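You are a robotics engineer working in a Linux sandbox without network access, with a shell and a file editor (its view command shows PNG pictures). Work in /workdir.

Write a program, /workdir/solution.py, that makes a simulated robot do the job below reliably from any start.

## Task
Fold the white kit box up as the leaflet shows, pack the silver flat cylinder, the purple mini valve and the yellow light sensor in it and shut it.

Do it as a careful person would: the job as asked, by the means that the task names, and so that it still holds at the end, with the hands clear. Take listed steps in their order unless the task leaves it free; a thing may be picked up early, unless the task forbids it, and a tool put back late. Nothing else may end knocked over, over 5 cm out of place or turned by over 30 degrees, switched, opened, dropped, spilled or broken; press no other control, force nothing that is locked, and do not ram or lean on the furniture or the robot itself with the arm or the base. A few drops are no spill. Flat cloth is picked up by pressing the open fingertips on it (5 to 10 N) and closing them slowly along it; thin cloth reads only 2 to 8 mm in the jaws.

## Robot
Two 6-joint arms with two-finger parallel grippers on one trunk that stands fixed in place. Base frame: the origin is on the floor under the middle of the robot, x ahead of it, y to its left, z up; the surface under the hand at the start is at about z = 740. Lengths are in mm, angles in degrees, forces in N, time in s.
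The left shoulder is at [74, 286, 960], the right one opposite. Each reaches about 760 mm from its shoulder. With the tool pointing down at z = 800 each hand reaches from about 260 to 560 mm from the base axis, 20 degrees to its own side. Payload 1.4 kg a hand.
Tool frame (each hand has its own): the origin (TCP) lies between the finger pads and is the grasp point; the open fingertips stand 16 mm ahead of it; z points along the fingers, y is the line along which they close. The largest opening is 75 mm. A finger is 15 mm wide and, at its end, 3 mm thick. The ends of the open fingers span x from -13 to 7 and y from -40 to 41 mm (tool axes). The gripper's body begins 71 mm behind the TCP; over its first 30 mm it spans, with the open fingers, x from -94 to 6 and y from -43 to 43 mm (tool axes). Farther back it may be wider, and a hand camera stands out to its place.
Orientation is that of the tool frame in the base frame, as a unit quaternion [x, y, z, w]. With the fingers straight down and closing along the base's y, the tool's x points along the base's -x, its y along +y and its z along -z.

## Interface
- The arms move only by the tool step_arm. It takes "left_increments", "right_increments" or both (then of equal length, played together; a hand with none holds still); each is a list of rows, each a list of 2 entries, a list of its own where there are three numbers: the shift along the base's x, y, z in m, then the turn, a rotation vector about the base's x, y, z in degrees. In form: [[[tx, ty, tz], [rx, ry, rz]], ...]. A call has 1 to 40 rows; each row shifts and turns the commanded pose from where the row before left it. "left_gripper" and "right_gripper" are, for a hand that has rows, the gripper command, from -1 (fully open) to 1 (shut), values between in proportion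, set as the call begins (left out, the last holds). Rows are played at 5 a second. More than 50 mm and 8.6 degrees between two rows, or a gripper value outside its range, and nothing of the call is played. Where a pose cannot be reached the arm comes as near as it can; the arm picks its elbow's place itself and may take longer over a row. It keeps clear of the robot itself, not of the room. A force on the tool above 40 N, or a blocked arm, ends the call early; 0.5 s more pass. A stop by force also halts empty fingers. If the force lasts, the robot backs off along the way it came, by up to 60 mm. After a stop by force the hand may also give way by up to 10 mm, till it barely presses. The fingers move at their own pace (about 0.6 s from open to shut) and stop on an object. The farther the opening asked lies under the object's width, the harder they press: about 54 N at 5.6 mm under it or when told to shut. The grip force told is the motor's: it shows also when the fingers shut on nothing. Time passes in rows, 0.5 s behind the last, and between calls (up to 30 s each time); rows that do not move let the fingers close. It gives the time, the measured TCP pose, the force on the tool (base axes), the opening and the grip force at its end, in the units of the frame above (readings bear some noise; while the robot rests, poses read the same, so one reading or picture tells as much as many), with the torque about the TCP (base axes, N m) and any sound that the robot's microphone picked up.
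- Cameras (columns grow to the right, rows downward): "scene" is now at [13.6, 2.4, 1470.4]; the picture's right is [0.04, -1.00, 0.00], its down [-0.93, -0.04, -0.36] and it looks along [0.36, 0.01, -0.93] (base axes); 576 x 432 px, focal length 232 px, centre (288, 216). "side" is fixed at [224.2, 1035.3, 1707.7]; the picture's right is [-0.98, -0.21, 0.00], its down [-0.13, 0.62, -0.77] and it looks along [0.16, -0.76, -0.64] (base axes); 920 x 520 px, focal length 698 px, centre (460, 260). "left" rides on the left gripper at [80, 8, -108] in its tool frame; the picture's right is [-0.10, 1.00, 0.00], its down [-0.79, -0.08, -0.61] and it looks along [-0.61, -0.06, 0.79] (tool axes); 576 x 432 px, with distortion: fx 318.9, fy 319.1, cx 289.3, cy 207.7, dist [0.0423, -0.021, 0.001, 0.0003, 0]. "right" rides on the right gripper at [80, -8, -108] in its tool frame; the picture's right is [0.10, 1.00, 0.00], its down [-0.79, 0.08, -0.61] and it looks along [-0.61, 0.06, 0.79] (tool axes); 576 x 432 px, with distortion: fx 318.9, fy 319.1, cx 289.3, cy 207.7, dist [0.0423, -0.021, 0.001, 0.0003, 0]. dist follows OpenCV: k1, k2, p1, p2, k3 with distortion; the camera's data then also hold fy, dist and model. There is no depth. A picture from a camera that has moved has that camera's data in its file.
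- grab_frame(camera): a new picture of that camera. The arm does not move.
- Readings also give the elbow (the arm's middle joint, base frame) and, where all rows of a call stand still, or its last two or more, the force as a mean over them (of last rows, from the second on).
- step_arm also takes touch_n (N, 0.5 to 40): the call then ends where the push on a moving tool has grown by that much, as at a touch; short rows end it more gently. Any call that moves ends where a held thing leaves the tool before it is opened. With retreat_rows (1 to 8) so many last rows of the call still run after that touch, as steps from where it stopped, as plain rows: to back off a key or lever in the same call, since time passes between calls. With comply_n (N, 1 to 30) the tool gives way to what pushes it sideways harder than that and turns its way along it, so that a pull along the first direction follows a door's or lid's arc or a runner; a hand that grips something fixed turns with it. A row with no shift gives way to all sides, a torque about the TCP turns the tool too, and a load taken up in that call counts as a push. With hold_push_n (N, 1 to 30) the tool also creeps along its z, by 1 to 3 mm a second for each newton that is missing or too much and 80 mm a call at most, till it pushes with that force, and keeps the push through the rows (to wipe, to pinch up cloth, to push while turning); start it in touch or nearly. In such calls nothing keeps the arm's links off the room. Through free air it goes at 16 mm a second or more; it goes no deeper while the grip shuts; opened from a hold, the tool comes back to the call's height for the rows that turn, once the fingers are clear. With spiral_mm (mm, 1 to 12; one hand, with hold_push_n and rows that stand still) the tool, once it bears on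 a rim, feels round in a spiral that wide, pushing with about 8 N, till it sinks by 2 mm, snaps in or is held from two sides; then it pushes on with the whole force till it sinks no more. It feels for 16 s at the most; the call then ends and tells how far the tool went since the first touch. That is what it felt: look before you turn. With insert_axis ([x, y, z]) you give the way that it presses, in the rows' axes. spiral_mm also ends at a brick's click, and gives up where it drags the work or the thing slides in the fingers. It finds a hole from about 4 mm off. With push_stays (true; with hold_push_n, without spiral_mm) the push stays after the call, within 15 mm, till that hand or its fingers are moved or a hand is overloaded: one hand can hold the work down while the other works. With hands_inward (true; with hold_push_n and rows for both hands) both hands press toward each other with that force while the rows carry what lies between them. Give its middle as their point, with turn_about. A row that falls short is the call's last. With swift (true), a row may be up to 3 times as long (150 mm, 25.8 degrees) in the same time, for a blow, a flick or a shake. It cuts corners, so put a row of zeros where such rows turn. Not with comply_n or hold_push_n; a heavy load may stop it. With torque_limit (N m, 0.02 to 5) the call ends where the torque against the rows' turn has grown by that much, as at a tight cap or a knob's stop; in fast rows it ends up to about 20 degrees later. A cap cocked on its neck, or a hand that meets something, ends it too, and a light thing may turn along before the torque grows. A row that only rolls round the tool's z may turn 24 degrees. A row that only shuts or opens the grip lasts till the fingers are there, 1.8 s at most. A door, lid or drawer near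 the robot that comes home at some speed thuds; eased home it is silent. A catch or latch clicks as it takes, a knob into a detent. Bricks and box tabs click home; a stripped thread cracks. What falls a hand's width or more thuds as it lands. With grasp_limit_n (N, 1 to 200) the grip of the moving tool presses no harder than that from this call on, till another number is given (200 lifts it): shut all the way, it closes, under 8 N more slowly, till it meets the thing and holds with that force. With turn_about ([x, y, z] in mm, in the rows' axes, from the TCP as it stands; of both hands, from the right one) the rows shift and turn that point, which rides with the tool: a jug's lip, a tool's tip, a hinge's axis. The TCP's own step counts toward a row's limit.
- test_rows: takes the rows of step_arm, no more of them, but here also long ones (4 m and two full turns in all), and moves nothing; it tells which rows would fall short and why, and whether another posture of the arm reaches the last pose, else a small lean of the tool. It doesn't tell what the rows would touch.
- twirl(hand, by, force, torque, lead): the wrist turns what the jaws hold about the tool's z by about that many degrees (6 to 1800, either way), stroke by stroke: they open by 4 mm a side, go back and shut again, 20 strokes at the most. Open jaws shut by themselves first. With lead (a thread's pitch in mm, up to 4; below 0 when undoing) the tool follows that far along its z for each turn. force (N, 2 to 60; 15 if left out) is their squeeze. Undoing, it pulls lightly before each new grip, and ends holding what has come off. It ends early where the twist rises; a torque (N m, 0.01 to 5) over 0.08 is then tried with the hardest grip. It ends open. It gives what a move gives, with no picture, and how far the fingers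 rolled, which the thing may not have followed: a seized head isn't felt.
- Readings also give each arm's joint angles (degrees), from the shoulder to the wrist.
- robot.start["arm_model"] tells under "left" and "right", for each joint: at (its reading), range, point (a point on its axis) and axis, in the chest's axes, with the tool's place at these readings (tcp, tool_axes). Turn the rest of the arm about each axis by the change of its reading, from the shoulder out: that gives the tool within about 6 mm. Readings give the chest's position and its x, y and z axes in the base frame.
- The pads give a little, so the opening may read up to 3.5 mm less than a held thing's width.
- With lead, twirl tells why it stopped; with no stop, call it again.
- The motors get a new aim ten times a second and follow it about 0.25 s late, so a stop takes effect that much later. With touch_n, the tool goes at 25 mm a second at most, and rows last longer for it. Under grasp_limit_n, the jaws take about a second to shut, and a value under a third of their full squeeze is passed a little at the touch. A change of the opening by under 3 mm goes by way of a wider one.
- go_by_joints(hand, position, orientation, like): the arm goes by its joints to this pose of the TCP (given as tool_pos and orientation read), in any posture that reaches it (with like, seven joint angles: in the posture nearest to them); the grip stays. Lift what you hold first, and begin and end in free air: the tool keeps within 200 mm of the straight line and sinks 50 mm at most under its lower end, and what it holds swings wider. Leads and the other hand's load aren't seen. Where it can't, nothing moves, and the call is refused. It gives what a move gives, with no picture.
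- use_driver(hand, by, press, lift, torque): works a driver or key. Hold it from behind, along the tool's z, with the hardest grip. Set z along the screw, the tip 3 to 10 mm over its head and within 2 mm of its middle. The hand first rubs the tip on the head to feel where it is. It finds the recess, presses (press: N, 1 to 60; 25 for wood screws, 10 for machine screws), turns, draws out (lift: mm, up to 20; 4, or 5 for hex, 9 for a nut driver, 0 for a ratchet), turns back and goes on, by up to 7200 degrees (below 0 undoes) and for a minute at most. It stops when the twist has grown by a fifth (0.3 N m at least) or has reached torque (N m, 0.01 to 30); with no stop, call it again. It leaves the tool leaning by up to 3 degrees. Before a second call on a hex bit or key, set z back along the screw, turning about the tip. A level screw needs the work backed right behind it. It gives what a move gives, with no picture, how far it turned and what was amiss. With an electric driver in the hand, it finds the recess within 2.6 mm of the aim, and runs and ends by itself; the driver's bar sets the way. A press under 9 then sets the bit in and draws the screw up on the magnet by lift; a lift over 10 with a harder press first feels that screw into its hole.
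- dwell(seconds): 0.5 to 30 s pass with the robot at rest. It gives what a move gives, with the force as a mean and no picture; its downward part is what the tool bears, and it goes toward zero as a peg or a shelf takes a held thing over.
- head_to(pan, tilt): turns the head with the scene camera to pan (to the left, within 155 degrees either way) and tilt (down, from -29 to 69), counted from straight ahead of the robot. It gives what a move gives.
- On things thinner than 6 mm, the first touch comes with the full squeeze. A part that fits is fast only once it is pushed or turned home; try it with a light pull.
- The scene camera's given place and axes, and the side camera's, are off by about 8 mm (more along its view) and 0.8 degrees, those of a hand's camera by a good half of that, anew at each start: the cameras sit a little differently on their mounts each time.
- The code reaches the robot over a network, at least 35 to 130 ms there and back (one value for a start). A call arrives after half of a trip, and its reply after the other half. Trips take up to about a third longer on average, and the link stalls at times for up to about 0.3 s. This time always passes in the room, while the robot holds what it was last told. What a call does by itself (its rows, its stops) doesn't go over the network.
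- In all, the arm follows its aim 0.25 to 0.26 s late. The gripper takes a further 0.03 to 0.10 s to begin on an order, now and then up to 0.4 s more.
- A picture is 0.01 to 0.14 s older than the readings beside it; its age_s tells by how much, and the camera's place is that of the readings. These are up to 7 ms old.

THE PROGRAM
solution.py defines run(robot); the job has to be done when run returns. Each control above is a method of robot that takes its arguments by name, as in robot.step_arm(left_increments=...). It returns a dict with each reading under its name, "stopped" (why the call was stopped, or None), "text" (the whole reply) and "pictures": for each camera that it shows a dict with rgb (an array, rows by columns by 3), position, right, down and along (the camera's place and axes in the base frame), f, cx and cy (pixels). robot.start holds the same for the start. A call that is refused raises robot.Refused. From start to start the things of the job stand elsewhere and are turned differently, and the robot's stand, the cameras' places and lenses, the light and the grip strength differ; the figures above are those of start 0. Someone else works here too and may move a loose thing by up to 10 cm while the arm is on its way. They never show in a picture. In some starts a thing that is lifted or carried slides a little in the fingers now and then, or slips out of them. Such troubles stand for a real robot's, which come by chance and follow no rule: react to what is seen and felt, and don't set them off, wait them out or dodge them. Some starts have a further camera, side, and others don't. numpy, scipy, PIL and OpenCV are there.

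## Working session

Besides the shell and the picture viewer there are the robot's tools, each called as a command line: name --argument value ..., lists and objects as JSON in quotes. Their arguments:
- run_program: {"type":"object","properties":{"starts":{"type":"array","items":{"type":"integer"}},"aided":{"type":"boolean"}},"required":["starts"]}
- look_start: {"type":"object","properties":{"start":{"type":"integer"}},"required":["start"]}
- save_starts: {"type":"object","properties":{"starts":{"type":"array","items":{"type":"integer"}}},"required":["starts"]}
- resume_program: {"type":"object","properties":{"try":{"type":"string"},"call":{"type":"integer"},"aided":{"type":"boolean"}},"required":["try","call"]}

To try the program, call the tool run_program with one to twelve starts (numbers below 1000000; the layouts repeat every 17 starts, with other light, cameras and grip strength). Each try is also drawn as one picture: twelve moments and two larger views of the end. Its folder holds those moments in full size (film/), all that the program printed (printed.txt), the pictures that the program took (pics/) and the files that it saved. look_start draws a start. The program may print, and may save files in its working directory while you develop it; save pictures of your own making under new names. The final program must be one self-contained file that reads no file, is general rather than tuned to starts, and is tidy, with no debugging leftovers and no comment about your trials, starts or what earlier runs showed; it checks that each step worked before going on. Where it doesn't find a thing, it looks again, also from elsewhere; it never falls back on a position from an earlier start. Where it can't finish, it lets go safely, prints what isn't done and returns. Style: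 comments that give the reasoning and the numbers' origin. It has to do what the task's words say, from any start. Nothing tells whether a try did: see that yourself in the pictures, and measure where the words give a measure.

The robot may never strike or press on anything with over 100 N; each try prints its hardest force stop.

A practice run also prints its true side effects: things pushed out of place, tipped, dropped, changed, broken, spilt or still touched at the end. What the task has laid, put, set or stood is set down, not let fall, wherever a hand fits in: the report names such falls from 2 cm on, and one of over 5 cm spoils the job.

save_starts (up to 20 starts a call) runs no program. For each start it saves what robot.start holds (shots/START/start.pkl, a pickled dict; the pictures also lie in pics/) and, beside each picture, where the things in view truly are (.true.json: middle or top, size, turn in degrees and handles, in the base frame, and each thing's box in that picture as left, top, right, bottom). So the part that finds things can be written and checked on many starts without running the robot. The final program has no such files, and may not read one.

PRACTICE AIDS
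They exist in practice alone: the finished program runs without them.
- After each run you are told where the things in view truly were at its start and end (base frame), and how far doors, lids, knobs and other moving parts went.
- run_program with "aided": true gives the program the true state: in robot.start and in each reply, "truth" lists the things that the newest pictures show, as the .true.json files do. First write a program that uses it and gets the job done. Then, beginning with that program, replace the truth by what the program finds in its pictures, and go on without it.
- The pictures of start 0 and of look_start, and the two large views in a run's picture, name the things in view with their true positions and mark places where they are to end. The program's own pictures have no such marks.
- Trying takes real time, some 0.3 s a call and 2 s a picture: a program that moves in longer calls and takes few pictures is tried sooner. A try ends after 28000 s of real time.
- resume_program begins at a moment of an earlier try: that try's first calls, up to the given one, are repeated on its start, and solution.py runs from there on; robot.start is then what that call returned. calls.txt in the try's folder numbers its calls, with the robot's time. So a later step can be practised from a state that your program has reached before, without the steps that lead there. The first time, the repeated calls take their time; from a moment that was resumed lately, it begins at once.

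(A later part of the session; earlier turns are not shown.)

```bash
cd /workdir && for r in runs/073_start*; do echo "== $r $(grep -c 'INJECT close' $r/log.txt) $(grep -c 'INJECT tuck' $r/log.txt) | $(grep -E '^(FAILED|Beginning|Not done|Traceback)' $r/log.txt | cut -c1-70 | tr '\n' ';')"; done; for s in 116 139; do echo "=========== $s"; awk -v a=16 -v b=16 '/^STEP/{on=($2>=a && $2<=b)} on' runs/073_start$s/log.txt | cut -c1-230 | head -120; done
```

```text
== runs/073_start103 0 1 | FAILED 2 clear_the_way;FAILED 3 slide;FAILED 6 loosen_side[-1];FAILED 14 loosen_front;FAILED 14 loosen_front;FAILED 14 loosen_front;Beginning the step anew: injected.;
== runs/073_start105 0 1 | FAILED 2 clear_the_way;FAILED 3 slide;FAILED 14 loosen_front;Beginning the step anew: injected.;
== runs/073_start110 0 1 | FAILED 2 clear_the_way;FAILED 3 slide;FAILED 14 loosen_front;Beginning the step anew: injected.;Beginning the step anew: the lid has sprung open.;
== runs/073_start111 1 1 | FAILED 2 clear_the_way;FAILED 2 clear_the_way;FAILED 14 loosen_front;FAILED 14 loosen_front;Beginning the step anew: injected.;Beginning the step anew: injected.;
== runs/073_start112 1 1 | FAILED 14 loosen_front;Beginning the step anew: stopped in row 5 (right hand): the force on t;FAILED 14 loosen_front;Beginning the step anew: injected.;Beginning the step anew: injected.;
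== runs/073_start116 1 0 | FAILED 2 clear_the_way;FAILED 3 slide;FAILED 14 loosen_front;FAILED 14 loosen_front;FAILED 14 loosen_front;Beginning the step anew: injected.;Beginning the step anew: the jaws have not come astride the front wall;Beginning the step anew: the jaws have not come astride the front wall;Beginning the step anew: the jaws have not come astride the front wall;Not done: locking the inner wall, and all that comes after it.;
== runs/073_start117 0 1 | FAILED 2 clear_the_way;FAILED 2 clear_the_way;FAILED 3 slide;FAILED 14 loosen_front;Beginning the step anew: injected.;
== runs/073_start122 0 1 | FAILED 2 clear_the_way;FAILED 3 slide;FAILED 14 loosen_front;Beginning the step anew: injected.;
== runs/073_start133 0 1 | FAILED 2 clear_the_way;FAILED 3 slide;FAILED 14 loosen_front;Beginning the step anew: injected.;
== runs/073_start139 1 0 | FAILED 2 clear_the_way;FAILED 3 slide;FAILED 14 loosen_front;FAILED 14 loosen_front;Beginning the step anew: stopped in row 2 (left hand): the force on th;Beginning the step anew: the jaws have not come astride the front wall;Beginning the step anew: the jaws have not come astride the front wall;Beginning the step anew: the jaws have not come astride the front wall;Not done: locking the inner wall, and all that comes after it.;
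== runs/073_start77 1 1 | FAILED 2 clear_the_way;FAILED 2 clear_the_way;FAILED 14 loosen_front;Beginning the step anew: stopped in row 2 (left hand): the force on th;Beginning the step anew: the jaws have not come astride the front wall;Beginning the step anew: injected.;
== runs/073_start99 0 1 | FAILED 2 clear_the_way;FAILED 3 slide;FAILED 14 loosen_front;Beginning the step anew: injected.;
=========== 116
STEP 16 roll_front call 338
 339 roll_front/look_at_front:1939 r[-12 -165 131] e[-2 0 1] F[0 0 1] g55 ft 27 7 
 340 LOOK right d [0.1 -0.6 -0.1] err [0.6 2.1 -0.3] front=42(45) inner=1(1) top=42(40) 182/226 
 341 roll_front/level_inner_wall:1943 r[-11 -141 110] e[-1 -2 -1] F[0 1 -2] g55 ft 28 2 
 342 roll_front/level_inner_wall:1943 r[-12 -138 76] e[-2 -1 -1] F[0 0 -1] g55 ft 28 3 
 343 roll_front/level_inner_wall:1943 r[-12 -49 72] e[-2 -2 -4] F[0 2 -3] g55 ft 28 8 inner=4 top=59 front=88
 344 roll_front/level_inner_wall:1943 r[-13 -40 47] e[-3 -1 -2] F[0 -1 -5] g55 ft 28 7 top=87 inner=10 front_ear+=96 side+=89
 345 roll_front/wipe_inner_wall:1946 r[-13 -93 36] e[-3 1 -2] F[0 0 -5] g53 ft 28 7 top=98 inner=12 front=91 front_ear+=94 side-=91 side+=91
 346 roll_front/wipe_inner_wall:1946 r[-12 -84 33] e[-2 1 0] F[0 0 -6] g44 ft 27 8 inner=16
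 347 roll_front/wipe_inner_wall:1946 r[-13 -86 12] e[-3 -1 -8] F[0 0 -6] g30 ft 28 8 inner=52 front_ear+=92
 348 roll_front/wipe_inner_wall:1946 r[-14 -85 4] e[-4 0 -6] F[0 0 -4] g30 ft 27 6 inner=55
INJECT close
 349 roll_front/close_inner_wall:1956 r[-13 -78 7] e[-3 7 -9] F[0 -2 6] g25 ft 28 11 box=(381,-65,-1,2,'tilt',1) inner=66 front=89 top=94 back=1 front_ear-=90 front_ear+=90
 351 roll_front/close_inner_wall:1956 r[-13 -72 26] e[-3 18 -4] F[1 -4 4] g46 ft 27 5 box=(381,-65,-1,1) inner=58 top=71 front=83
Beginning the step anew: injected.
 352 let_go:2307 r[-15 -81 25] e[-2 -6 0] F[0 1 0] g62 ft 28 2 inner=36 front=62 top=56 side-=88 side+=84
 353 let_go:2309 r[-14 -82 80] e[-1 -4 -1] F[0 0 1] g62 ft 28 4 front=52
 354 let_go/park:2310 l[-8 60 128] e[-3 -5 -2] F[1 1 0] g0 ft 4 4 
 355 let_go/park:2310 l[-286 631 229] e[2 -2 -1] F[0 0 2] g75 ft 3 3 
 356 let_go/park:2310 r[-13 -77 128] e[-1 -4 -2] F[0 0 2] g62 ft 4 4 
 357 let_go/park:2310 r[-261 -520 235] e[0 0 5] F[0 0 -2] g75 ft 3 2 
STEP 16 roll_front call 358
 359 roll_front/pin_for_front:1938 r[-1 -193 128] e[-1 -3 -2] F[0 1 -1] g75 ft 2 2 
 360 roll_front/pin_for_front:1938 l[-2 67 85] e[-2 5 -5] F[0 0 0] g0 ft 3 2 
 361 roll_front/pin_for_front:1938 l[0 62 13] e[0 0 -1] F[0 0 0] g0 ft 3 3 
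 362 roll_front/pin_for_front:1938 l[-1 66 1] e[-1 4 -2] F[-1 0 -23] g0 ft 27 3 
 363 roll_front/pin_for_front:1938 l[0 66 1] e[0 4 2] F[1 -2 -28] g0 ft 29 2 
 364 roll_front/look_at_front:1939 r[-9 -165 131] e[1 0 1] F[0 0 -1] g60 ft 28 6 
 365 LOOK right d [-1.5 -1. -0. ] err [-1. -0.9 0. ] front=60(52) inner=23(36) top=57(56) 128/131 
 366 roll_front/level_inner_wall:1943 r[-10 -86 120] e[0 -1 -1] F[0 0 -1] g56 ft 29 5 
 367 roll_front/level_inner_wall:1943 r[-11 -85 84] e[-1 -1 0] F[0 0 -2] g60 ft 28 3 
 368 roll_front/level_inner_wall:1943 r[-13 -58 45] e[-3 -19 -5] F[0 3 -2] g57 ft 29 7 top=62 front=44
 369 roll_front/level_inner_wall:1943 r[-14 -57 40] e[-4 -18 -10] F[0 1 -2] g56 ft 29 8 top=59 front=48
 370 roll_front/wipe_inner_wall:1946 r[-13 -115 39] e[-3 -21 1] F[-1 4 -7] g53 ft 29 9 top=64 front=42
 371 roll_front/wipe_inner_wall:1946 r[-13 -118 35] e[-3 -33 2] F[-1 6 -6] g45 ft 29 10 top=72 front=35
Beginning the step anew: the jaws have not come astride the front wall.
 372 let_go:2307 r[-14 -112 34] e[-1 3 1] F[0 -1 0] g61 ft 29 1 front=33 top=57
 373 let_go:2309 r[-13 -108 88] e[-1 0 0] F[0 0 0] g61 ft 27 4 front=41
 374 let_go/park:2310 l[-7 67 126] e[-3 -3 -4] F[0 1 1] g0 ft 4 4 box=(381,-66,-1,1)
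 375 let_go/park:2310 l[-281 635 232] e[2 -2 2] F[0 0 0] g75 ft 4 4 
 376 let_go/park:2310 r[-13 -87 132] e[-2 0 2] F[0 0 -1] g61 ft 4 3 
 377 let_go/park:2310 r[-261 -518 237] e[1 -4 7] F[0 0 -5] g75 ft 3 6 
STEP 16 roll_front call 378
 379 roll_front/pin_for_front:1938 r[0 -192 130] e[0 -2 0] F[0 1 0] g75 ft 2 3 
 380 roll_front/pin_for_front:1938 l[0 65 88] e[0 3 -2] F[0 -1 0] g0 ft 3 3 
 381 roll_front/pin_for_front:1938 l[-2 63 13] e[-2 1 -1] F[0 0 1] g0 ft 4 2 
 382 roll_front/pin_for_front:1938 l[0 63 12] e[0 1 -2] F[0 0 1] g0 ft 3 2 
 383 roll_front/pin_for_front:1938 l[1 61 14] e[1 -1 0] F[0 1 5] g0 ft 3 3 
 384 roll_front/pin_for_front:1938 l[0 63 1] e[0 1 -2] F[-1 1 -21] g0 ft 27 3 
 385 roll_front/pin_for_front:1938 l[1 64 0] e[1 2 1] F[1 -1 -25] g0 ft 28 3 
 386 roll_front/look_at_front:1939 r[-12 -164 129] e[-2 1 -1] F[0 0 0] g55 ft 28 6 
 387 LOOK right d [-2. 1. -0.1] err [-1.1 0.8 -0.1] front=48(41) inner=17(37) top=52(56) 149/182 
 388 roll_front/level_inner_wall:1943 r[-11 -112 121] e[-1 1 1] F[0 0 -1] g55 ft 28 3 
 389 roll_front/level_inner_wall:1943 r[-10 -111 84] e[0 0 0] F[0 1 -3] g55 ft 28 3 
 390 roll_front/level_inner_wall:1943 r[-13 -45 56] e[-3 -6 -1] F[0 1 -2] g55 ft 28 8 inner=41 top=69
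 391 roll_front/level_inner_wall:1943 r[-14 -50 42] e[-4 -11 -7] F[0 0 -2] g55 ft 27 7 inner=44 front=33 top=72
 392 roll_front/wipe_inner_wall:1946 r[-13 -107 39] e[-3 -13 1] F[-1 3 -7] g53 ft 28 8 front=29 top=80 side+=87
 393 roll_front/wipe_inner_wall:1946 r[-13 -108 36] e[-3 -23 3] F[0 4 -7] g44 ft 28 12 front=26 top=84 side+=90 side-=90
Beginning the step anew: the jaws have not come astride the front wall.
 394 let_go:2307 r[-13 -107 33] e[0 -2 -3] F[0 1 4] g60 ft 28 3 inner=49 front=17 top=80 side+=84 side-=88
 395 let_go:2309 r[-15 -103 89] e[-2 -2 -2] F[0 0 2] g60 ft 29 4 inner=37 top=56 front=34
 396 let_go/park:2310 l[-4 63 127] e[-2 -4 -3] F[1 1 0] g0 ft 4 3 
 397 let_go/park:2310 l[-281 633 232] e[2 -3 2] F[0 0 1] g75 ft 3 3 
 398 let_go/park:2310 r[-13 -80 131] e[-1 -1 1] F[0 0 1] g60 ft 4 4 
 399 let_go/park:2310 r[-261 -520 237] e[0 -4 7] F[0 0 -6] g75 ft 3 6 
STEP 16 roll_front call 400
 401 roll_front/pin_for_front:1938 r[-2 -192 127] e[-2 -2 -3] F[0 1 -1] g75 ft 3 4 
 402 roll_front/pin_for_front:1938 l[0 64 87] e[0 2 -3] F[0 0 0] g0 ft 3 2 
 403 roll_front/pin_for_front:1938 l[0 64 14] e[0 2 0] F[0 -1 -1] g0 ft 4 2 
 404 roll_front/pin_for_front:1938 l[2 62 13] e[2 0 -1] F[0 0 0] g0 ft 7 3 
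 405 roll_front/pin_for_front:1938 l[-1 63 12] e[-1 1 -2] F[0 0 2] g0 ft 7 1 
 406 roll_front/pin_for_front:1938 l[-1 63 12] e[-1 1 -2] F[0 0 3] g0 ft 6 2 
 407 roll_front/pin_for_front:1938 l[-2 66 1] e[-2 4 -2] F[-1 1 -21] g0 ft 27 3 
 408 roll_front/pin_for_front:1938 l[1 65 2] e[1 3 2] F[1 -2 -26] g0 ft 29 2 
 409 roll_front/look_at_front:1939 r[-11 -165 130] e[-1 0 0] F[0 0 -2] g55 ft 28 6 
 410 LOOK right d [-0.1 -0.1 0.1] err [0.1 0.5 -0.1] front=36(34) inner=45(37) top=46(56) 148/162 
 411 roll_front/lift_front_wall:1945 r[-12 -143 67] e[-2 -2 -1] F[1 1 0] g75 ft 28 4 
 412 roll_front/lift_front_wall:1945 r[-11 -126 23] e[-1 -3 0] F[0 1 1] g75 ft 29 6 
 413 roll_front/lift_front_wall:1945 r[-12 -86 41] e[-2 -1 -1] F[0 3 0] g75 ft 28 6 front=85
 414 roll_front/lift_front_wall:1945 r[-12 -86 42] e[-2 -2 0] F[0 3 0] g53 ft 28 3 front=87 front_ear-=93 front_ear+=92
 415 roll_front/lift_front_wall:1945 r[-12 -86 39] e[-2 1 -2] F[0 1 -1] g53 ft 28 9 inner=39 top=61
 416 roll_front/wipe_inner_wall:1946 r[-13 -103 31] e[-3 -9 -7] F[0 1 1] g53 ft 26 2 inner=37 top=56 front=66
 417 roll_front/wipe_inner_wall:1946 r[-13 -104 29] e[-3 -19 -4] F[0 3 -3] g46 ft 28 11 inner=52 top=52 front=62
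Beginning the step anew: the jaws have not come astride the front wall.
Not done: locking the inner wall, and all that comes after it.
 418 let_go:2307 r[-13 -102 26] e[1 0 -2] F[0 0 4] g62 ft 28 2 inner=37 front=56
 419 let_go:2309 r[-15 -100 82] e[-2 -1 -2] F[0 0 2] g62 ft 28 3 front=48
 420 let_go/park:2310 l[-8 66 126] e[-4 -2 -4] F[0 2 2] g0 ft 3 4 
 421 let_go/park:2310 l[-283 632 230] e[2 -4 0] F[0 1 4] g75 ft 4 4 
 422 let_go/park:2310 r[-15 -79 130] e[-3 -2 0] F[0 0 2] g62 ft 2 4 
 423 let_go/park:2310 r[-261 -521 237] e[1 -5 7] F[0 0 -5] g75 ft 3 7 
END 423 {'box': (381, -66, -1, 1), 'cylinder': (371, -358, 169, 9), 'valve': (470, 418, -28, 9), 'sensor': (377, 485, -162, 9)}
=========== 139
STEP 16 roll_front call 315
 316 roll_front/look_at_front:1939 r[-13 -165 130] e[-3 0 0] F[0 0 2] g55 ft 27 6 
 317 LOOK right d [1. -0.3 -0.1] err [1.9 -1.6 -1.1] front=43(44) inner=0(0) top=42(40) 179/219 
 318 roll_front/level_inner_wall:1943 r[-12 -142 110] e[-2 -2 -1] F[0 1 -2] g55 ft 26 3 
 319 roll_front/level_inner_wall:1943 r[-11 -140 76] e[-1 -2 0] F[0 1 -2] g55 ft 26 3 
 320 roll_front/level_inner_wall:1943 r[-13 -49 73] e[-3 -2 -3] F[1 1 -2] g55 ft 26 8 inner=3 top=58 front=89
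 321 roll_front/level_inner_wall:1943 r[-14 -42 47] e[-4 -3 -2] F[0 -1 -4] g55 ft 25 7 top=88 inner=10 front_ear-=91 side-=89 side+=89
 322 roll_front/wipe_inner_wall:1946 r[-14 -96 38] e[-4 -2 0] F[0 0 -5] g53 ft 26 7 top=97 inner=13
 323 roll_front/wipe_inner_wall:1946 r[-14 -86 32] e[-4 -1 -1] F[0 0 -6] g44 ft 26 8 inner=19 front_ear+=91
 324 roll_front/wipe_inner_wall:1946 r[-13 -87 26] e[-3 -2 6] F[0 1 -12] g30 ft 5 1 inner=42 NOTE ['stopped in row 4 (right hand): the held thing left the tool; the commanded pose is now the measured one']
 325 roll_front/wipe_inner_wall:1946 l[-5 59 1] e[-3 -1 -2] F[0 0 -23] g0 ft 30 1 
 326 roll_front/wipe_inner_wall:1946 r[-14 -86 8] e[-4 -1 -2] F[0 0 -6] g30 ft 5 1 inner=55 NOTE ['stopped in row 6 (right hand): the held thing left the tool; the commanded pose is now the measured one']
 327 roll_front/wipe_inner_wall:1946 l[-4 60 2] e[-2 -1 -1] F[0 0 -24] g0 ft 30 1 
INJECT close
 328 roll_front/close_inner_wall:1956 r[-13 -79 10] e[-3 6 -6] F[0 -2 5] g24 ft 31 9 box=(379,-58,0,2) inner=68 top=93 back=1
 330 roll_front/close_inner_wall:1956 r[-13 -76 12] e[-3 14 -18] F[0 -5 12] g45 ft 5 2 box=(379,-65,0,2) inner=50 front=84 top=79 front_ear-=89 front_ear+=89 NOTE ['stopped in row 2 (left hand): the force on the tool passed its li
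Beginning the step anew: stopped in row 2 (left hand): the force on the tool passed its limit at 40 N (the readings are from after the stop); the commanded pose is now the measured one.
 331 let_go:2307 r[-13 -82 13] e[-1 -4 0] F[0 1 1] g61 ft 3 4 box=(379,-65,0,2,'tilt',1) front=71 inner=38 top=57 side-=87 side+=85
 332 let_go:2309 r[-14 -85 64] e[-2 -5 -5] F[0 0 3] g61 ft 3 4 box=(379,-65,0,2) front=52
 333 let_go/park:2310 l[-12 65 117] e[-8 7 -13] F[0 1 5] g0 ft 4 3 box=(379,-65,0,1)
 335 let_go/park:2310 l[-283 630 231] e[1 -1 1] F[0 0 0] g75 ft 3 3 
 336 let_go/park:2310 r[-14 -81 126] e[-2 -6 -4] F[0 0 3] g61 ft 3 4 
 338 let_go/park:2310 r[-260 -527 234] e[2 -5 4] F[0 0 -2] g75 ft 2 6 
STEP 16 roll_front call 339
 340 roll_front/pin_for_front:1938 r[-1 -193 127] e[-1 -3 -3] F[0 1 0] g75 ft 3 3 
 341 roll_front/pin_for_front:1938 l[-2 66 87] e[-2 4 -3] F[0 0 0] g0 ft 3 2 
 342 roll_front/pin_for_front:1938 l[-3 64 12] e[-3 2 -2] F[0 0 1] g0 ft 3 3 
 343 roll_front/pin_for_front:1938 l[0 63 13] e[0 1 -1] F[0 -1 -1] g0 ft 7 3 
 344 roll_front/pin_for_front:1938 l[-1 63 2] e[-1 1 -1] F[-1 0 -22] g0 ft 28 3 
 345 roll_front/look_at_front:1939 r[-10 -167 130] e[0 -2 0] F[0 1 -2] g57 ft 27 6 
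 346 LOOK right d [3.7 -0.3 0.5] err [0.4 -3.4 -0.4] front=53(52) inner=50(38) top=45(57) 109/116 
 347 roll_front/lift_front_wall:1945 r[-10 -135 74] e[0 -3 -2] F[0 1 -1] g75 ft 27 3 
 348 roll_front/lift_front_wall:1945 r[-12 -117 30] e[-2 -1 -1] F[0 0 1] g75 ft 27 5 
 349 roll_front/lift_front_wall:1945 r[-10 -85 40] e[0 -1 -1] F[0 3 0] g75 ft 27 5 front=86
 350 roll_front/lift_front_wall:1945 r[-11 -84 40] e[-1 0 -2] F[0 2 1] g55 ft 27 3 front=88 front_ear-=92 front_ear+=93
 351 roll_front/lift_front_wall:1945 r[-11 -87 36] e[-1 0 -5] F[0 1 0] g59 ft 26 7 front=82
 352 roll_front/wipe_inner_wall:1946 r[-11 -102 32] e[-1 -8 -6] F[0 1 -3] g52 ft 27 3 front=70
 353 roll_front/wipe_inner_wall:1946 r[-12 -103 29] e[-2 -18 -4] F[0 3 -3] g46 ft 27 10 inner=60 top=44 front=65
Beginning the step anew: the jaws have not come astride the front wall.
 354 let_go:2307 r[-12 -101 27] e[0 0 -2] F[0 0 1] g62 ft 28 2 inner=37 front=58 top=46
 355 let_go:2309 r[-14 -99 82] e[-2 -1 -1] F[0 0 1] g62 ft 26 5 front=52
 356 let_go/park:2310 l[-11 68 126] e[-2 0 -4] F[0 0 0] g0 ft 4 4 
 357 let_go/park:2310 l[-275 641 230] e[1 -1 0] F[0 0 2] g75 ft 3 3 
 358 let_go/park:2310 r[-11 -75 130] e[0 1 0] F[0 0 0] g62 ft 3 2 
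 359 let_go/park:2310 r[-266 -512 234] e[1 -2 4] F[0 0 -2] g75 ft 4 4 
STEP 16 roll_front call 360
 361 roll_front/pin_for_front:1938 r[-2 -192 127] e[-2 -2 -3] F[0 1 0] g75 ft 3 2 
 362 roll_front/pin_for_front:1938 l[-1 64 87] e[-1 2 -3] F[0 0 1] g0 ft 3 3 
 363 roll_front/pin_for_front:1938 l[0 65 12] e[0 3 -2] F[0 -1 -1] g0 ft 3 3 
 364 roll_front/pin_for_front:1938 l[-1 65 11] e[-1 3 -3] F[0 0 2] g0 ft 4 2 
 365 roll_front/pin_for_front:1938 l[2 61 15] e[2 -1 1] F[0 -1 0] g0 ft 3 2 
 366 roll_front/pin_for_front:1938 l[-5 65 10] e[-5 3 -4] F[-1 1 4] g0 ft 5 3 
 367 roll_front/pin_for_front:1938 l[-4 65 2] e[-4 3 -1] F[0 -1 -24] g0 ft 27 3 
 368 roll_front/look_at_front:1939 r[-9 -166 131] e[1 -1 1] F[0 0 -2] g55 ft 26 7 
 369 LOOK right d [2.4 0.3 0.2] err [0.3 -3.5 -0.5] front=53(52) inner=20(37) top=55(46) 144/171 
 370 roll_front/level_inner_wall:1943 r[-10 -100 120] e[0 -1 -2] F[0 0 0] g55 ft 27 6 
 371 roll_front/level_inner_wall:1943 r[-11 -98 84] e[-1 -1 -1] F[0 0 0] g55 ft 27 4 
 372 roll_front/level_inner_wall:1943 r[-12 -56 49] e[-2 -17 -4] F[0 3 -2] g55 ft 27 10 top=65 front=47
 373 roll_front/level_inner_wall:1943 r[-12 -59 39] e[-2 -20 -10] F[-1 1 -2] g55 ft 27 7 front=43
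 374 roll_front/wipe_inner_wall:1946 r[-13 -117 38] e[-3 -23 0] F[-1 4 -7] g53 ft 27 9 top=75 front=38
 375 roll_front/wipe_inner_wall:1946 r[-13 -118 34] e[-3 -33 1] F[-1 6 -6] g45 ft 26 12 top=84 front=32
Beginning the step anew: the jaws have not come astride the front wall.
 376 let_go:2307 r[-12 -115 34] e[0 -1 0] F[0 0 0] g61 ft 26 1 top=58
 377 let_go:2309 r[-12 -110 87] e[-1 -2 -2] F[0 0 2] g61 ft 27 4 front=41
 378 let_go/park:2310 l[-12 69 127] e[-1 1 -3] F[0 0 -1] g0 ft 4 4 
 379 let_go/park:2310 l[-274 642 229] e[2 0 -1] F[0 0 2] g74 ft 3 3 
 380 let_go/park:2310 r[-11 -87 130] e[0 -1 0] F[0 0 1] g61 ft 3 3 
 381 let_go/park:2310 r[-265 -512 237] e[1 -2 7] F[0 0 -4] g75 ft 3 4 
STEP 16 roll_front call 382
 383 roll_front/pin_for_front:1938 r[-2 -193 128] e[-2 -3 -2] F[0 1 -1] g75 ft 3 3 
 384 roll_front/pin_for_front:1938 l[-1 64 86] e[-1 2 -4] F[0 0 0] g0 ft 3 3 
 385 roll_front/pin_for_front:1938 l[-1 65 11] e[-1 3 -3] F[0 -1 0] g0 ft 2 3 
 386 roll_front/pin_for_front:1938 l[0 63 12] e[0 1 -2] F[-1 0 3] g0 ft 4 2 
 387 roll_front/pin_for_front:1938 l[2 62 14] e[2 0 0] F[-1 0 2] g0 ft 4 2 
 388 roll_front/pin_for_front:1938 l[0 61 3] e[0 -1 0] F[-1 1 -22] g0 ft 26 2 
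 389 roll_front/look_at_front:1939 r[-10 -165 131] e[0 0 1] F[0 0 -1] g55 ft 25 7 
 390 LOOK right d [2.5 1.3 0.3] err [-0.1 -2.6 -0.5] front=47(41) inner=18(38) top=53(57) 168/191 
 391 roll_front/level_inner_wall:1943 r[-10 -113 119] e[0 -2 -1] F[0 1 -2] g55 ft 26 8 
 392 roll_front/level_inner_wall:1943 r[-11 -111 82] e[-1 -1 -2] F[0 0 -1] g55 ft 26 2 
 393 roll_front/level_inner_wall:1943 r[-13 -48 52] e[-3 -9 -3] F[0 1 -2] g55 ft 26 8 inner=42 top=72
 394 roll_front/level_inner_wall:1943 r[-14 -53 42] e[-4 -15 -8] F[0 1 -2] g55 ft 26 7 inner=44 front=35 top=70
 395 roll_front/wipe_inner_wall:1946 r[-13 -110 38] e[-3 -16 0] F[-1 3 -5] g53 ft 27 9 inner=46 front=30 top=80 front_ear+=91 side+=87
 396 roll_front/wipe_inner_wall:1946 r[-13 -112 35] e[-3 -27 2] F[0 5 -6] g45 ft 27 12 front=25 top=83 front_ear-=90 side+=89 side-=89
Beginning the step anew: the jaws have not come astride the front wall.
Not done: locking the inner wall, and all that comes after it.
 397 let_go:2307 r[-14 -113 35] e[-1 -4 1] F[0 1 -1] g61 ft 26 2 inner=43 top=71 side+=85 side-=87
 398 let_go:2309 r[-13 -106 88] e[0 -2 0] F[0 0 1] g61 ft 27 4 inner=38 top=57 front=39
 399 let_go/park:2310 l[-9 65 126] e[-1 1 -4] F[0 0 0] g0 ft 4 4 
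 400 let_go/park:2310 l[-276 640 229] e[0 -1 -1] F[0 0 2] g75 ft 4 3 
 401 let_go/park:2310 r[-11 -83 131] e[1 -1 1] F[0 0 0] g61 ft 3 3 
 402 let_go/park:2310 r[-265 -513 237] e[1 -2 7] F[0 0 -4] g75 ft 3 4 
END 402 {'box': (379, -65, 0, 1), 'cylinder': (665, 311, 170, 9), 'valve': (536, -342, -178, 9), 'sensor': (452, -355, -8, 9)}
```

```bash
cd /workdir && for s in 111 112 77; do echo "=========== $s"; awk -v a=16 -v b=16 '/^STEP/{on=($2>=a && $2<=b)} on' runs/073_start$s/log.txt | awk '/INJECT/{on=1} on' | grep -v -E 'park|pin_for_front' | cut -c1-170 | sed 's/roll_front\///' | head -48; done
```

```text
=========== 111
INJECT close
 342 close_inner_wall:1956 r[-11 -76 8] e[-1 9 -8] F[0 -2 7] g25 ft 31 12 box=(371,-70,1,4,'tilt',2) inner=65 top=94
 344 close_inner_wall:1956 r[-11 -72 27] e[-1 18 -3] F[1 -4 3] g46 ft 31 6 box=(371,-71,1,1) inner=62 top=66 front=82
Beginning the step anew: injected.
 345 let_go:2307 r[-11 -77 26] e[0 -3 -1] F[0 1 1] g62 ft 29 1 inner=37 front=68 top=56 side-=88 side+=85
 346 let_go:2309 r[-12 -82 80] e[-1 -5 -1] F[0 1 1] g62 ft 29 3 front=52
STEP 16 roll_front call 353
 361 look_at_front:1939 r[-10 -165 129] e[0 0 -1] F[0 0 0] g57 ft 27 7 
 362 LOOK right d [0.5 -0.9 0.3] err [-1.7 -2.1 -0.3] front=53(52) inner=26(37) top=60(56) 117/119 
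 363 level_inner_wall:1943 r[-10 -91 117] e[0 0 -1] F[0 0 0] g60 ft 27 5 
 364 level_inner_wall:1943 r[-11 -89 80] e[-1 0 -2] F[0 0 0] g56 ft 28 3 
 365 level_inner_wall:1943 r[-12 -44 46] e[-2 -5 -3] F[0 0 -2] g56 ft 28 8 top=68 inner=43 front=80 front_ear+=101 side+=89
 366 level_inner_wall:1943 r[-13 -42 42] e[-3 -3 -7] F[0 -1 -2] g56 ft 27 7 top=71 side+=91
 367 wipe_inner_wall:1946 r[-13 -93 37] e[-3 1 -1] F[0 0 -6] g53 ft 27 8 inner=51 top=69 front=82 front_ear+=99
 368 wipe_inner_wall:1946 r[-13 -86 35] e[-3 -1 2] F[0 0 -7] g44 ft 27 12 box=(371,-71,1,1) inner=58 top=65 front=84
 369 wipe_inner_wall:1946 r[-12 -84 6] e[-2 1 -14] F[0 0 -2] g30 ft 26 5 inner=60 front=88 top=94 front_ear+=90 side-=90
 370 wipe_inner_wall:1946 r[-13 -83 3] e[-3 2 -7] F[0 -1 -5] g30 ft 27 8 
 371 close_inner_wall:1956 r[-13 -83 4] e[-3 2 -6] F[0 -1 4] g8 ft 27 6 front=90 inner=109 top=71 side+=88
 372 close_inner_wall:1956 r[-13 -83 7] e[-3 2 -3] F[0 -1 1] g13 ft 27 6 
 373 close_inner_wall:1956 r[-19 -86 9] e[-9 0 -3] F[1 0 4] g20 ft 26 4 
 374 seat_tabs:1957 r[-12 -78 23] e[-2 2 -1] F[0 0 1] g20 ft 27 4 
 375 seat_tabs:1957 r[-11 -79 24] e[-1 1 0] F[1 0 5] g20 ft 26 5 
 376 seat_tabs:1957 r[-10 -78 25] e[0 2 1] F[1 -1 5] g9 ft 26 2 
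 377 seat_tabs:1957 r[-11 -78 23] e[-1 2 9] F[0 0 -22] g9 ft 27 26 top=81 inner=100 NOTE ['heard: click, click']
 378 seat_tabs:1957 r[-11 -77 23] e[0 1 0] F[0 0 2] g9 ft 27 1 
 379 roll_front:1958 r[-11 -78 23] e[0 1 0] F[0 0 5] g24 ft 28 3 
 380 rise:1959 r[-12 -79 99] e[-1 0 -1] F[0 0 2] g24 ft 26 3 
DONE 16 roll_front
=========== 112
INJECT close
 313 close_inner_wall:1956 r[-12 -76 8] e[-2 9 -8] F[0 -2 6] g26 ft 26 9 box=(366,-65,-1,4,'tilt',2) inner=62 front=89 top=96 back=2 front_ear-=90 front_ear+=9
 315 close_inner_wall:1956 r[-13 -71 25] e[-3 19 -5] F[1 -4 5] g46 ft 27 7 box=(366,-65,-1,1) inner=58 top=71 front=83 back=0
Beginning the step anew: injected.
 316 let_go:2307 r[-14 -82 25] e[-2 -8 0] F[0 2 -3] g62 ft 27 2 inner=34 front=60 top=57 side-=87 side+=85
 317 let_go:2309 r[-12 -80 77] e[0 -4 -3] F[0 0 1] g61 ft 26 4 front=52
STEP 16 roll_front call 322
 329 look_at_front:1939 r[-10 -165 129] e[0 0 -1] F[0 0 -1] g57 ft 25 6 
 330 LOOK right d [1.6 -0.9 0.3] err [-1.5 -0.2 -0.1] front=54(52) inner=25(34) top=58(56) 105/108 
 331 level_inner_wall:1943 r[-10 -94 117] e[0 -2 -2] F[0 1 -2] g60 ft 25 7 
 332 level_inner_wall:1943 r[-10 -92 81] e[0 -2 -2] F[0 0 -2] g60 ft 25 3 
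 333 level_inner_wall:1943 r[-11 -45 46] e[-1 -6 -3] F[0 1 -3] g59 ft 26 6 top=70 inner=42 front=78 front_ear+=98 side+=89
 334 level_inner_wall:1943 r[-12 -42 42] e[-2 -3 -7] F[0 -1 -4] g55 ft 25 5 inner=45 front_ear+=95 side-=89
 335 wipe_inner_wall:1946 r[-12 -93 33] e[-2 1 -5] F[0 0 -5] g53 ft 25 6 inner=53 top=72 front=82 side+=92
 336 wipe_inner_wall:1946 r[-12 -84 25] e[-2 1 -8] F[1 0 -1] g44 ft 26 6 top=80 front=85 front_ear+=89 side+=89
 337 wipe_inner_wall:1946 r[-11 -83 4] e[-1 2 -16] F[0 0 -2] g30 ft 4 1 box=(366,-65,-1,1) inner=59 front=88 top=95 NOTE ['stopped in row 6 (right hand): the h
 338 wipe_inner_wall:1946 l[-9 63 -2] e[-8 0 -5] F[1 0 -23] g0 ft 31 0 
 339 wipe_inner_wall:1946 r[-10 -83 3] e[0 2 -7] F[0 -1 -2] g30 ft 32 7 
 340 close_inner_wall:1956 r[-10 -83 5] e[0 2 -5] F[0 -1 2] g9 ft 31 8 front=90 inner=110 top=70
 341 close_inner_wall:1956 r[-9 -84 6] e[1 1 -4] F[0 -1 3] g13 ft 31 7 
 342 close_inner_wall:1956 r[-12 -86 10] e[-2 0 -2] F[0 -1 1] g20 ft 32 6 
 343 seat_tabs:1957 r[-11 -80 22] e[-1 0 -2] F[0 0 2] g20 ft 30 4 
 344 seat_tabs:1957 r[-11 -80 23] e[-1 0 -1] F[1 0 5] g20 ft 31 4 inner=108
 345 seat_tabs:1957 r[-10 -78 24] e[0 2 0] F[1 -1 5] g9 ft 32 3 
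 346 seat_tabs:1957 r[-11 -79 23] e[-1 1 9] F[0 0 -24] g9 ft 31 26 top=72
 347 seat_tabs:1957 r[-10 -78 24] e[0 1 1] F[0 0 2] g9 ft 31 1 
 348 seat_tabs:1957 r[-10 -80 24] e[0 0 0] F[0 0 2] g20 ft 31 5 top=70
 349 seat_tabs:1957 r[-10 -78 24] e[0 2 0] F[1 -1 2] g9 ft 32 5 inner=110
 350 seat_tabs:1957 r[-12 -79 23] e[-2 1 9] F[0 0 -24] g9 ft 30 28 top=73 inner=107
 351 seat_tabs:1957 r[-10 -79 24] e[2 1 1] F[0 0 0] g9 ft 31 1 
 352 seat_tabs:1957 r[-10 -80 23] e[0 0 -1] F[1 0 5] g20 ft 31 4 top=70
 353 seat_tabs:1957 r[-10 -78 24] e[0 2 0] F[1 -1 5] g9 ft 30 1 box=(366,-65,-1,2) inner=109
 354 seat_tabs:1957 r[-12 -79 21] e[-2 1 7] F[0 0 -25] g9 ft 30 29 box=(366,-65,-1,1) inner=100 top=81 NOTE ['heard: click, click']
 355 seat_tabs:1957 r[-10 -79 22] e[2 0 1] F[0 0 -1] g9 ft 31 2 
 356 roll_front:1958 r[-10 -79 21] e[2 0 1] F[0 0 3] g24 ft 31 5 inner=98
 357 rise:1959 r[-13 -81 99] e[-1 -2 -1] F[0 0 2] g24 ft 31 4 
DONE 16 roll_front
=========== 77
INJECT close
 321 close_inner_wall:1956 r[-10 -76 9] e[0 9 -7] F[0 -2 4] g25 ft 30 11 box=(372,-67,1,3,'tilt',1) inner=65 top=95 back=2
 323 close_inner_wall:1956 r[-9 -73 21] e[1 17 -9] F[1 -3 7] g45 ft 4 5 box=(372,-67,1,1) inner=53 front=87 top=85 back=0 front_ear-=89 NOTE ['stopped in row 2
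Beginning the step anew: stopped in row 2 (left hand): the force on the tool passed its limit at 40 N (the readings are from after the stop); the commanded pose is now th
 324 let_go:2307 r[-8 -79 17] e[1 -3 -4] F[0 1 5] g61 ft 5 3 front=64 inner=36 top=57 side-=88 side+=85
 325 let_go:2309 r[-12 -82 64] e[-3 -5 -12] F[0 0 7] g61 ft 3 3 front=52
STEP 16 roll_front call 332
 339 look_at_front:1939 r[-10 -166 129] e[0 -1 -1] F[0 0 0] g60 ft 25 7 
 340 LOOK right d [0.6 -0.7 0.2] err [-2.6 -4.1 -0.4] front=53(52) inner=48(36) top=43(57) 109/110 
 341 lift_front_wall:1945 r[-12 -135 74] e[-2 -2 -3] F[0 0 0] g75 ft 27 3 
 342 lift_front_wall:1945 r[-13 -116 29] e[-3 0 -3] F[1 0 3] g75 ft 27 2 
 343 lift_front_wall:1945 r[-12 -85 38] e[-2 0 -3] F[0 2 2] g75 ft 25 6 front=86
 344 lift_front_wall:1945 r[-13 -84 40] e[-3 1 -2] F[1 2 0] g55 ft 27 3 front_ear+=92
 345 lift_front_wall:1945 r[-12 -86 37] e[-2 1 -4] F[0 1 0] g57 ft 27 8 front=83
 346 wipe_inner_wall:1946 r[-12 -101 30] e[-2 -7 -8] F[0 1 0] g53 ft 26 3 front=68
 347 wipe_inner_wall:1946 r[-13 -103 29] e[-3 -18 -4] F[0 3 -4] g46 ft 26 10 inner=48 top=53 front=63
Beginning the step anew: the jaws have not come astride the front wall.
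 348 let_go:2307 r[-11 -101 25] e[1 0 -3] F[0 0 4] g62 ft 26 1 inner=37 front=56
 349 let_go:2309 r[-13 -100 80] e[-1 -2 -3] F[0 1 2] g62 ft 27 3 front=52
STEP 16 roll_front call 354
 362 look_at_front:1939 r[-10 -166 129] e[0 -1 -1] F[0 0 0] g55 ft 26 5 
 363 LOOK right d [0.6 -0.7 0.2] err [-1.6 -3.5 -0.4] front=53(52) inner=23(36) top=57(53) 112/116 
 364 level_inner_wall:1943 r[-11 -96 118] e[-1 0 -2] F[0 0 -1] g55 ft 27 7 
 365 level_inner_wall:1943 r[-12 -95 81] e[-2 0 -3] F[0 0 0] g55 ft 27 3 
 366 level_inner_wall:1943 r[-13 -43 47] e[-3 -4 -3] F[0 0 -1] g55 ft 27 7 inner=42 top=68 front=79 front_ear+=106 side+=90
 367 level_inner_wall:1943 r[-13 -41 43] e[-3 -2 -6] F[0 -1 -2] g55 ft 26 8 inner=44 top=70 side+=92
 368 wipe_inner_wall:1946 r[-14 -95 42] e[-4 -1 4] F[0 0 -9] g53 ft 26 11 inner=49 top=66 front=81
 369 wipe_inner_wall:1946 r[-14 -87 41] e[-4 -2 8] F[1 0 -12] g46 ft 26 14 inner=57 top=60 front=83
 370 wipe_inner_wall:1946 r[-14 -80 38] e[-4 5 18] F[0 -1 -23] g32 ft 27 23 top=42 inner=80 front=90
 371 wipe_inner_wall:1946 r[-13 -79 37] e[-3 6 27] F[0 -1 -26] g31 ft 27 25 top=44 front_ear-=98
 372 close_inner_wall:1956 r[-12 -84 30] e[-2 1 20] F[0 0 -10] g9 ft 26 10 box=(372,-67,1,1) top=69 inner=111 front_ear-=90 front_ear+=90 side+=88
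 373 close_inner_wall:1956 r[-11 -81 26] e[-1 4 16] F[1 -1 -3] g13 ft 27 6 top=74 inner=98
 374 close_inner_wall:1956 r[-8 -80 23] e[2 6 11] F[0 -1 2] g20 ft 26 4 inner=89 front=88
 375 seat_tabs:1957 r[-8 -75 28] e[2 5 4] F[0 -1 2] g20 ft 26 2 inner=84
 376 seat_tabs:1957 r[-9 -74 28] e[1 6 4] F[0 -2 -1] g20 ft 26 8 inner=81
 377 seat_tabs:1957 r[-9 -75 24] e[1 5 0] F[0 -2 -1] g20 ft 26 5 top=78 inner=85
 378 seat_tabs:1957 r[-9 -76 24] e[1 4 0] F[0 -2 -1] g20 ft 26 8 
 379 seat_tabs:1957 r[-9 -76 24] e[1 4 0] F[0 -3 2] g15 ft 26 7 inner=91
 380 seat_tabs:1957 r[-9 -77 24] e[1 3 0] F[0 -2 1] g20 ft 26 7 top=76
 381 seat_tabs:1957 r[-7 -76 15] e[3 5 3] F[0 -2 -3] g20 ft 27 7 top=78
 382 close_inner_wall:1956 r[-8 -83 14] e[2 2 4] F[0 -2 -8] g8 ft 26 9 inner=110 front=90 top=70
 383 close_inner_wall:1956 r[-7 -83 10] e[3 2 0] F[0 -2 -1] g13 ft 27 4 
 384 close_inner_wall:1956 r[-7 -88 9] e[3 -2 -3] F[0 -1 2] g20 ft 26 4 
 385 seat_tabs:1957 r[-7 -83 21] e[3 -3 -3] F[0 -1 3] g20 ft 27 5 inner=108
 386 seat_tabs:1957 r[-13 -82 25] e[-3 -2 1] F[0 0 2] g20 ft 26 4 
 387 seat_tabs:1957 r[-9 -80 24] e[1 0 0] F[0 0 1] g20 ft 26 4 
 388 seat_tabs:1957 r[-9 -79 24] e[1 1 0] F[0 0 0] g9 ft 26 4 
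 389 seat_tabs:1957 r[-9 -80 23] e[1 0 9] F[0 1 -22] g9 ft 26 25 top=76 inner=104
```

```bash
cd /workdir && for s in 103 116 111 112 139; do echo "=========== $s"; awk -v a=14 -v b=14 '/^STEP/{on=($2>=a && $2<=b)} on' runs/073_start$s/log.txt | grep -v -E 'park|pin_for_front|LOOK' | cut -c1-130 | sed 's/loosen_front:[0-9]* //' | grep -E 'STEP|F\[[-0-9]+ ([4-9]|1[0-9]) |front=|NOTE' | head -30; done; grep -h -B1 -A1 'sprung open' runs/073_start110/log.txt | cut -c1-200
```

```text
=========== 103
STEP 14 loosen_front call 291
 308 r[-10 -182 2] e[0 2 0] F[0 8 -1] g20 ft 25 8 
STEP 14 loosen_front call 313
 319 r[-9 -181 3] e[1 3 1] F[0 6 0] g20 ft 25 8 box=(368,-72,0,1)
 320 r[-9 -179 19] e[0 0 0] F[0 8 1] g20 ft 26 12 inner=4 top=5 front=6
 321 r[-15 -136 77] e[-6 15 2] F[0 1 -1] g20 ft 25 7 top=0 inner=0 front=0
STEP 14 loosen_front call 324
 331 r[-11 -182 2] e[-1 2 0] F[0 7 0] g20 ft 25 8 
STEP 14 loosen_front call 336
 344 r[-10 -181 3] e[0 3 1] F[0 6 0] g20 ft 27 11 
 345 r[-10 -179 20] e[0 0 0] F[0 9 0] g20 ft 25 11 inner=4 top=5 front=6
 346 r[-11 -150 72] e[-1 0 -2] F[0 5 -2] g20 ft 26 8 inner=11 top=12 front=33
 347 r[-10 -175 40] e[0 -1 0] F[0 2 -1] g20 ft 25 5 inner=3 top=3 front=18
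 348 r[-9 -196 90] e[1 -1 0] F[0 2 -2] g20 ft 25 4 inner=1 top=1 front=12
=========== 116
STEP 14 loosen_front call 273
 287 r[-13 -181 2] e[-3 3 0] F[0 7 0] g20 ft 29 9 
STEP 14 loosen_front call 292
 300 r[-12 -181 3] e[-2 3 1] F[0 6 0] g20 ft 28 7 
 301 r[-12 -179 21] e[0 1 2] F[0 9 -1] g20 ft 28 11 inner=4 top=5 front=7
 302 r[-19 -137 79] e[-8 14 4] F[0 1 -2] g20 ft 28 7 top=-1 inner=0 front=1
STEP 14 loosen_front call 305
 311 r[-14 -182 2] e[-4 2 0] F[0 7 1] g20 ft 28 7 
STEP 14 loosen_front call 316
 324 r[-15 -172 8] e[-5 12 6] F[0 5 -1] g20 ft 28 6 inner=2 front=7
 325 r[-21 -160 27] e[-6 17 7] F[0 3 1] g20 ft 28 9 inner=6 top=7 front=16
 326 r[-21 -138 74] e[-7 10 -1] F[0 2 0] g20 ft 28 9 front=47
 327 r[-18 -166 41] e[-4 5 1] F[0 -1 1] g20 ft 27 8 inner=2 top=3 front=25
 328 r[-11 -195 91] e[-1 0 1] F[0 2 -2] g20 ft 28 5 top=1 front=20
=========== 111
STEP 14 loosen_front call 275
 291 r[-12 -182 2] e[-2 2 0] F[0 7 0] g20 ft 29 9 
STEP 14 loosen_front call 296
 304 r[-13 -182 2] e[-3 2 0] F[0 7 0] g20 ft 28 8 
 305 r[-12 -180 20] e[0 0 1] F[0 8 1] g20 ft 28 11 inner=4 top=5 front=6
 306 r[-18 -135 77] e[-6 17 3] F[0 0 0] g20 ft 29 7 top=-1 inner=-1 front=2
STEP 14 loosen_front call 309
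 316 r[-11 -182 2] e[-1 2 0] F[0 7 1] g21 ft 28 10 
 317 r[-14 -168 24] e[-3 13 5] F[0 5 2] g20 ft 27 8 inner=6 top=7 front=14
 318 r[-14 -135 72] e[-3 18 -2] F[0 0 1] g20 ft 27 6 box=(370,-69,1,2,'tilt',1) front=47
 319 r[-15 -168 39] e[-4 6 -1] F[0 -1 2] g20 ft 27 3 box=(370,-69,1,1) inner=2 top=3 front=25
 320 r[-11 -194 90] e[-1 1 0] F[0 1 -1] g20 ft 28 3 top=1 front=20
=========== 112
STEP 14 loosen_front call 226
 241 r[-12 -182 2] e[-2 2 0] F[0 7 0] g21 ft 26 8 
STEP 14 loosen_front call 246
 253 r[-11 -186 2] e[-1 -2 0] F[0 9 -2] g20 ft 6 1 NOTE ['stopped in row 5 (right hand): the force on the tool p
STEP 14 loosen_front call 262
 277 r[-11 -182 2] e[-1 2 0] F[0 7 0] g21 ft 26 10 
 278 r[-12 -180 20] e[-1 0 0] F[0 8 1] g21 ft 26 9 inner=4 top=5 front=6
 279 r[-15 -135 77] e[-4 17 2] F[0 0 1] g20 ft 26 4 top=-1 inner=-1 front=8
STEP 14 loosen_front call 282
 288 r[-12 -167 11] e[-2 17 9] F[0 2 0] g20 ft 25 5 front=12
 289 r[-17 -154 29] e[-5 23 10] F[-1 1 2] g20 ft 25 7 inner=3 top=4 front=22
 290 r[-19 -139 71] e[-6 9 -3] F[0 2 0] g20 ft 26 8 box=(366,-64,-1,11,'tilt',7) back=7 front=33
 291 r[-15 -167 37] e[-3 4 -3] F[0 -1 1] g20 ft 26 6 box=(366,-65,-1,1) back=0 front=22
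 292 r[-9 -195 89] e[1 0 -1] F[-1 2 -2] g20 ft 26 4 inner=1 top=1 front=12
=========== 139
STEP 14 loosen_front call 264
 278 r[-13 -182 3] e[-3 2 1] F[0 7 -1] g21 ft 26 8 
STEP 14 loosen_front call 283
 290 r[-11 -182 5] e[-1 2 3] F[0 7 -1] g20 ft 28 8 
 291 r[-11 -180 21] e[0 1 2] F[0 8 1] g20 ft 26 11 inner=4 top=4 front=4
STEP 14 loosen_front call 295
 301 r[-14 -176 6] e[-4 8 4] F[0 5 0] g20 ft 26 7 top=0 front=8
 302 r[-15 -169 24] e[-1 8 5] F[0 6 0] g20 ft 27 6 inner=4 top=5 front=16
 303 r[-16 -137 71] e[-2 12 -3] F[-1 1 -1] g20 ft 27 7 inner=7 top=8 front=46
 304 r[-18 -166 39] e[-4 5 -1] F[0 -1 1] g20 ft 27 3 inner=3 top=3 front=27
 305 r[-12 -194 90] e[-2 1 0] F[0 1 -1] g20 ft 26 4 inner=1 top=1 front=20
 571 PART purple mini valve [451.7 -99.1 111. ] (450, -93, 108, 12)
Beginning the step anew: the lid has sprung open.
 572 let_go:2307 l[-89 736 232] e[0 0 0] F[0 0 0] g75 ft 1 5 
```

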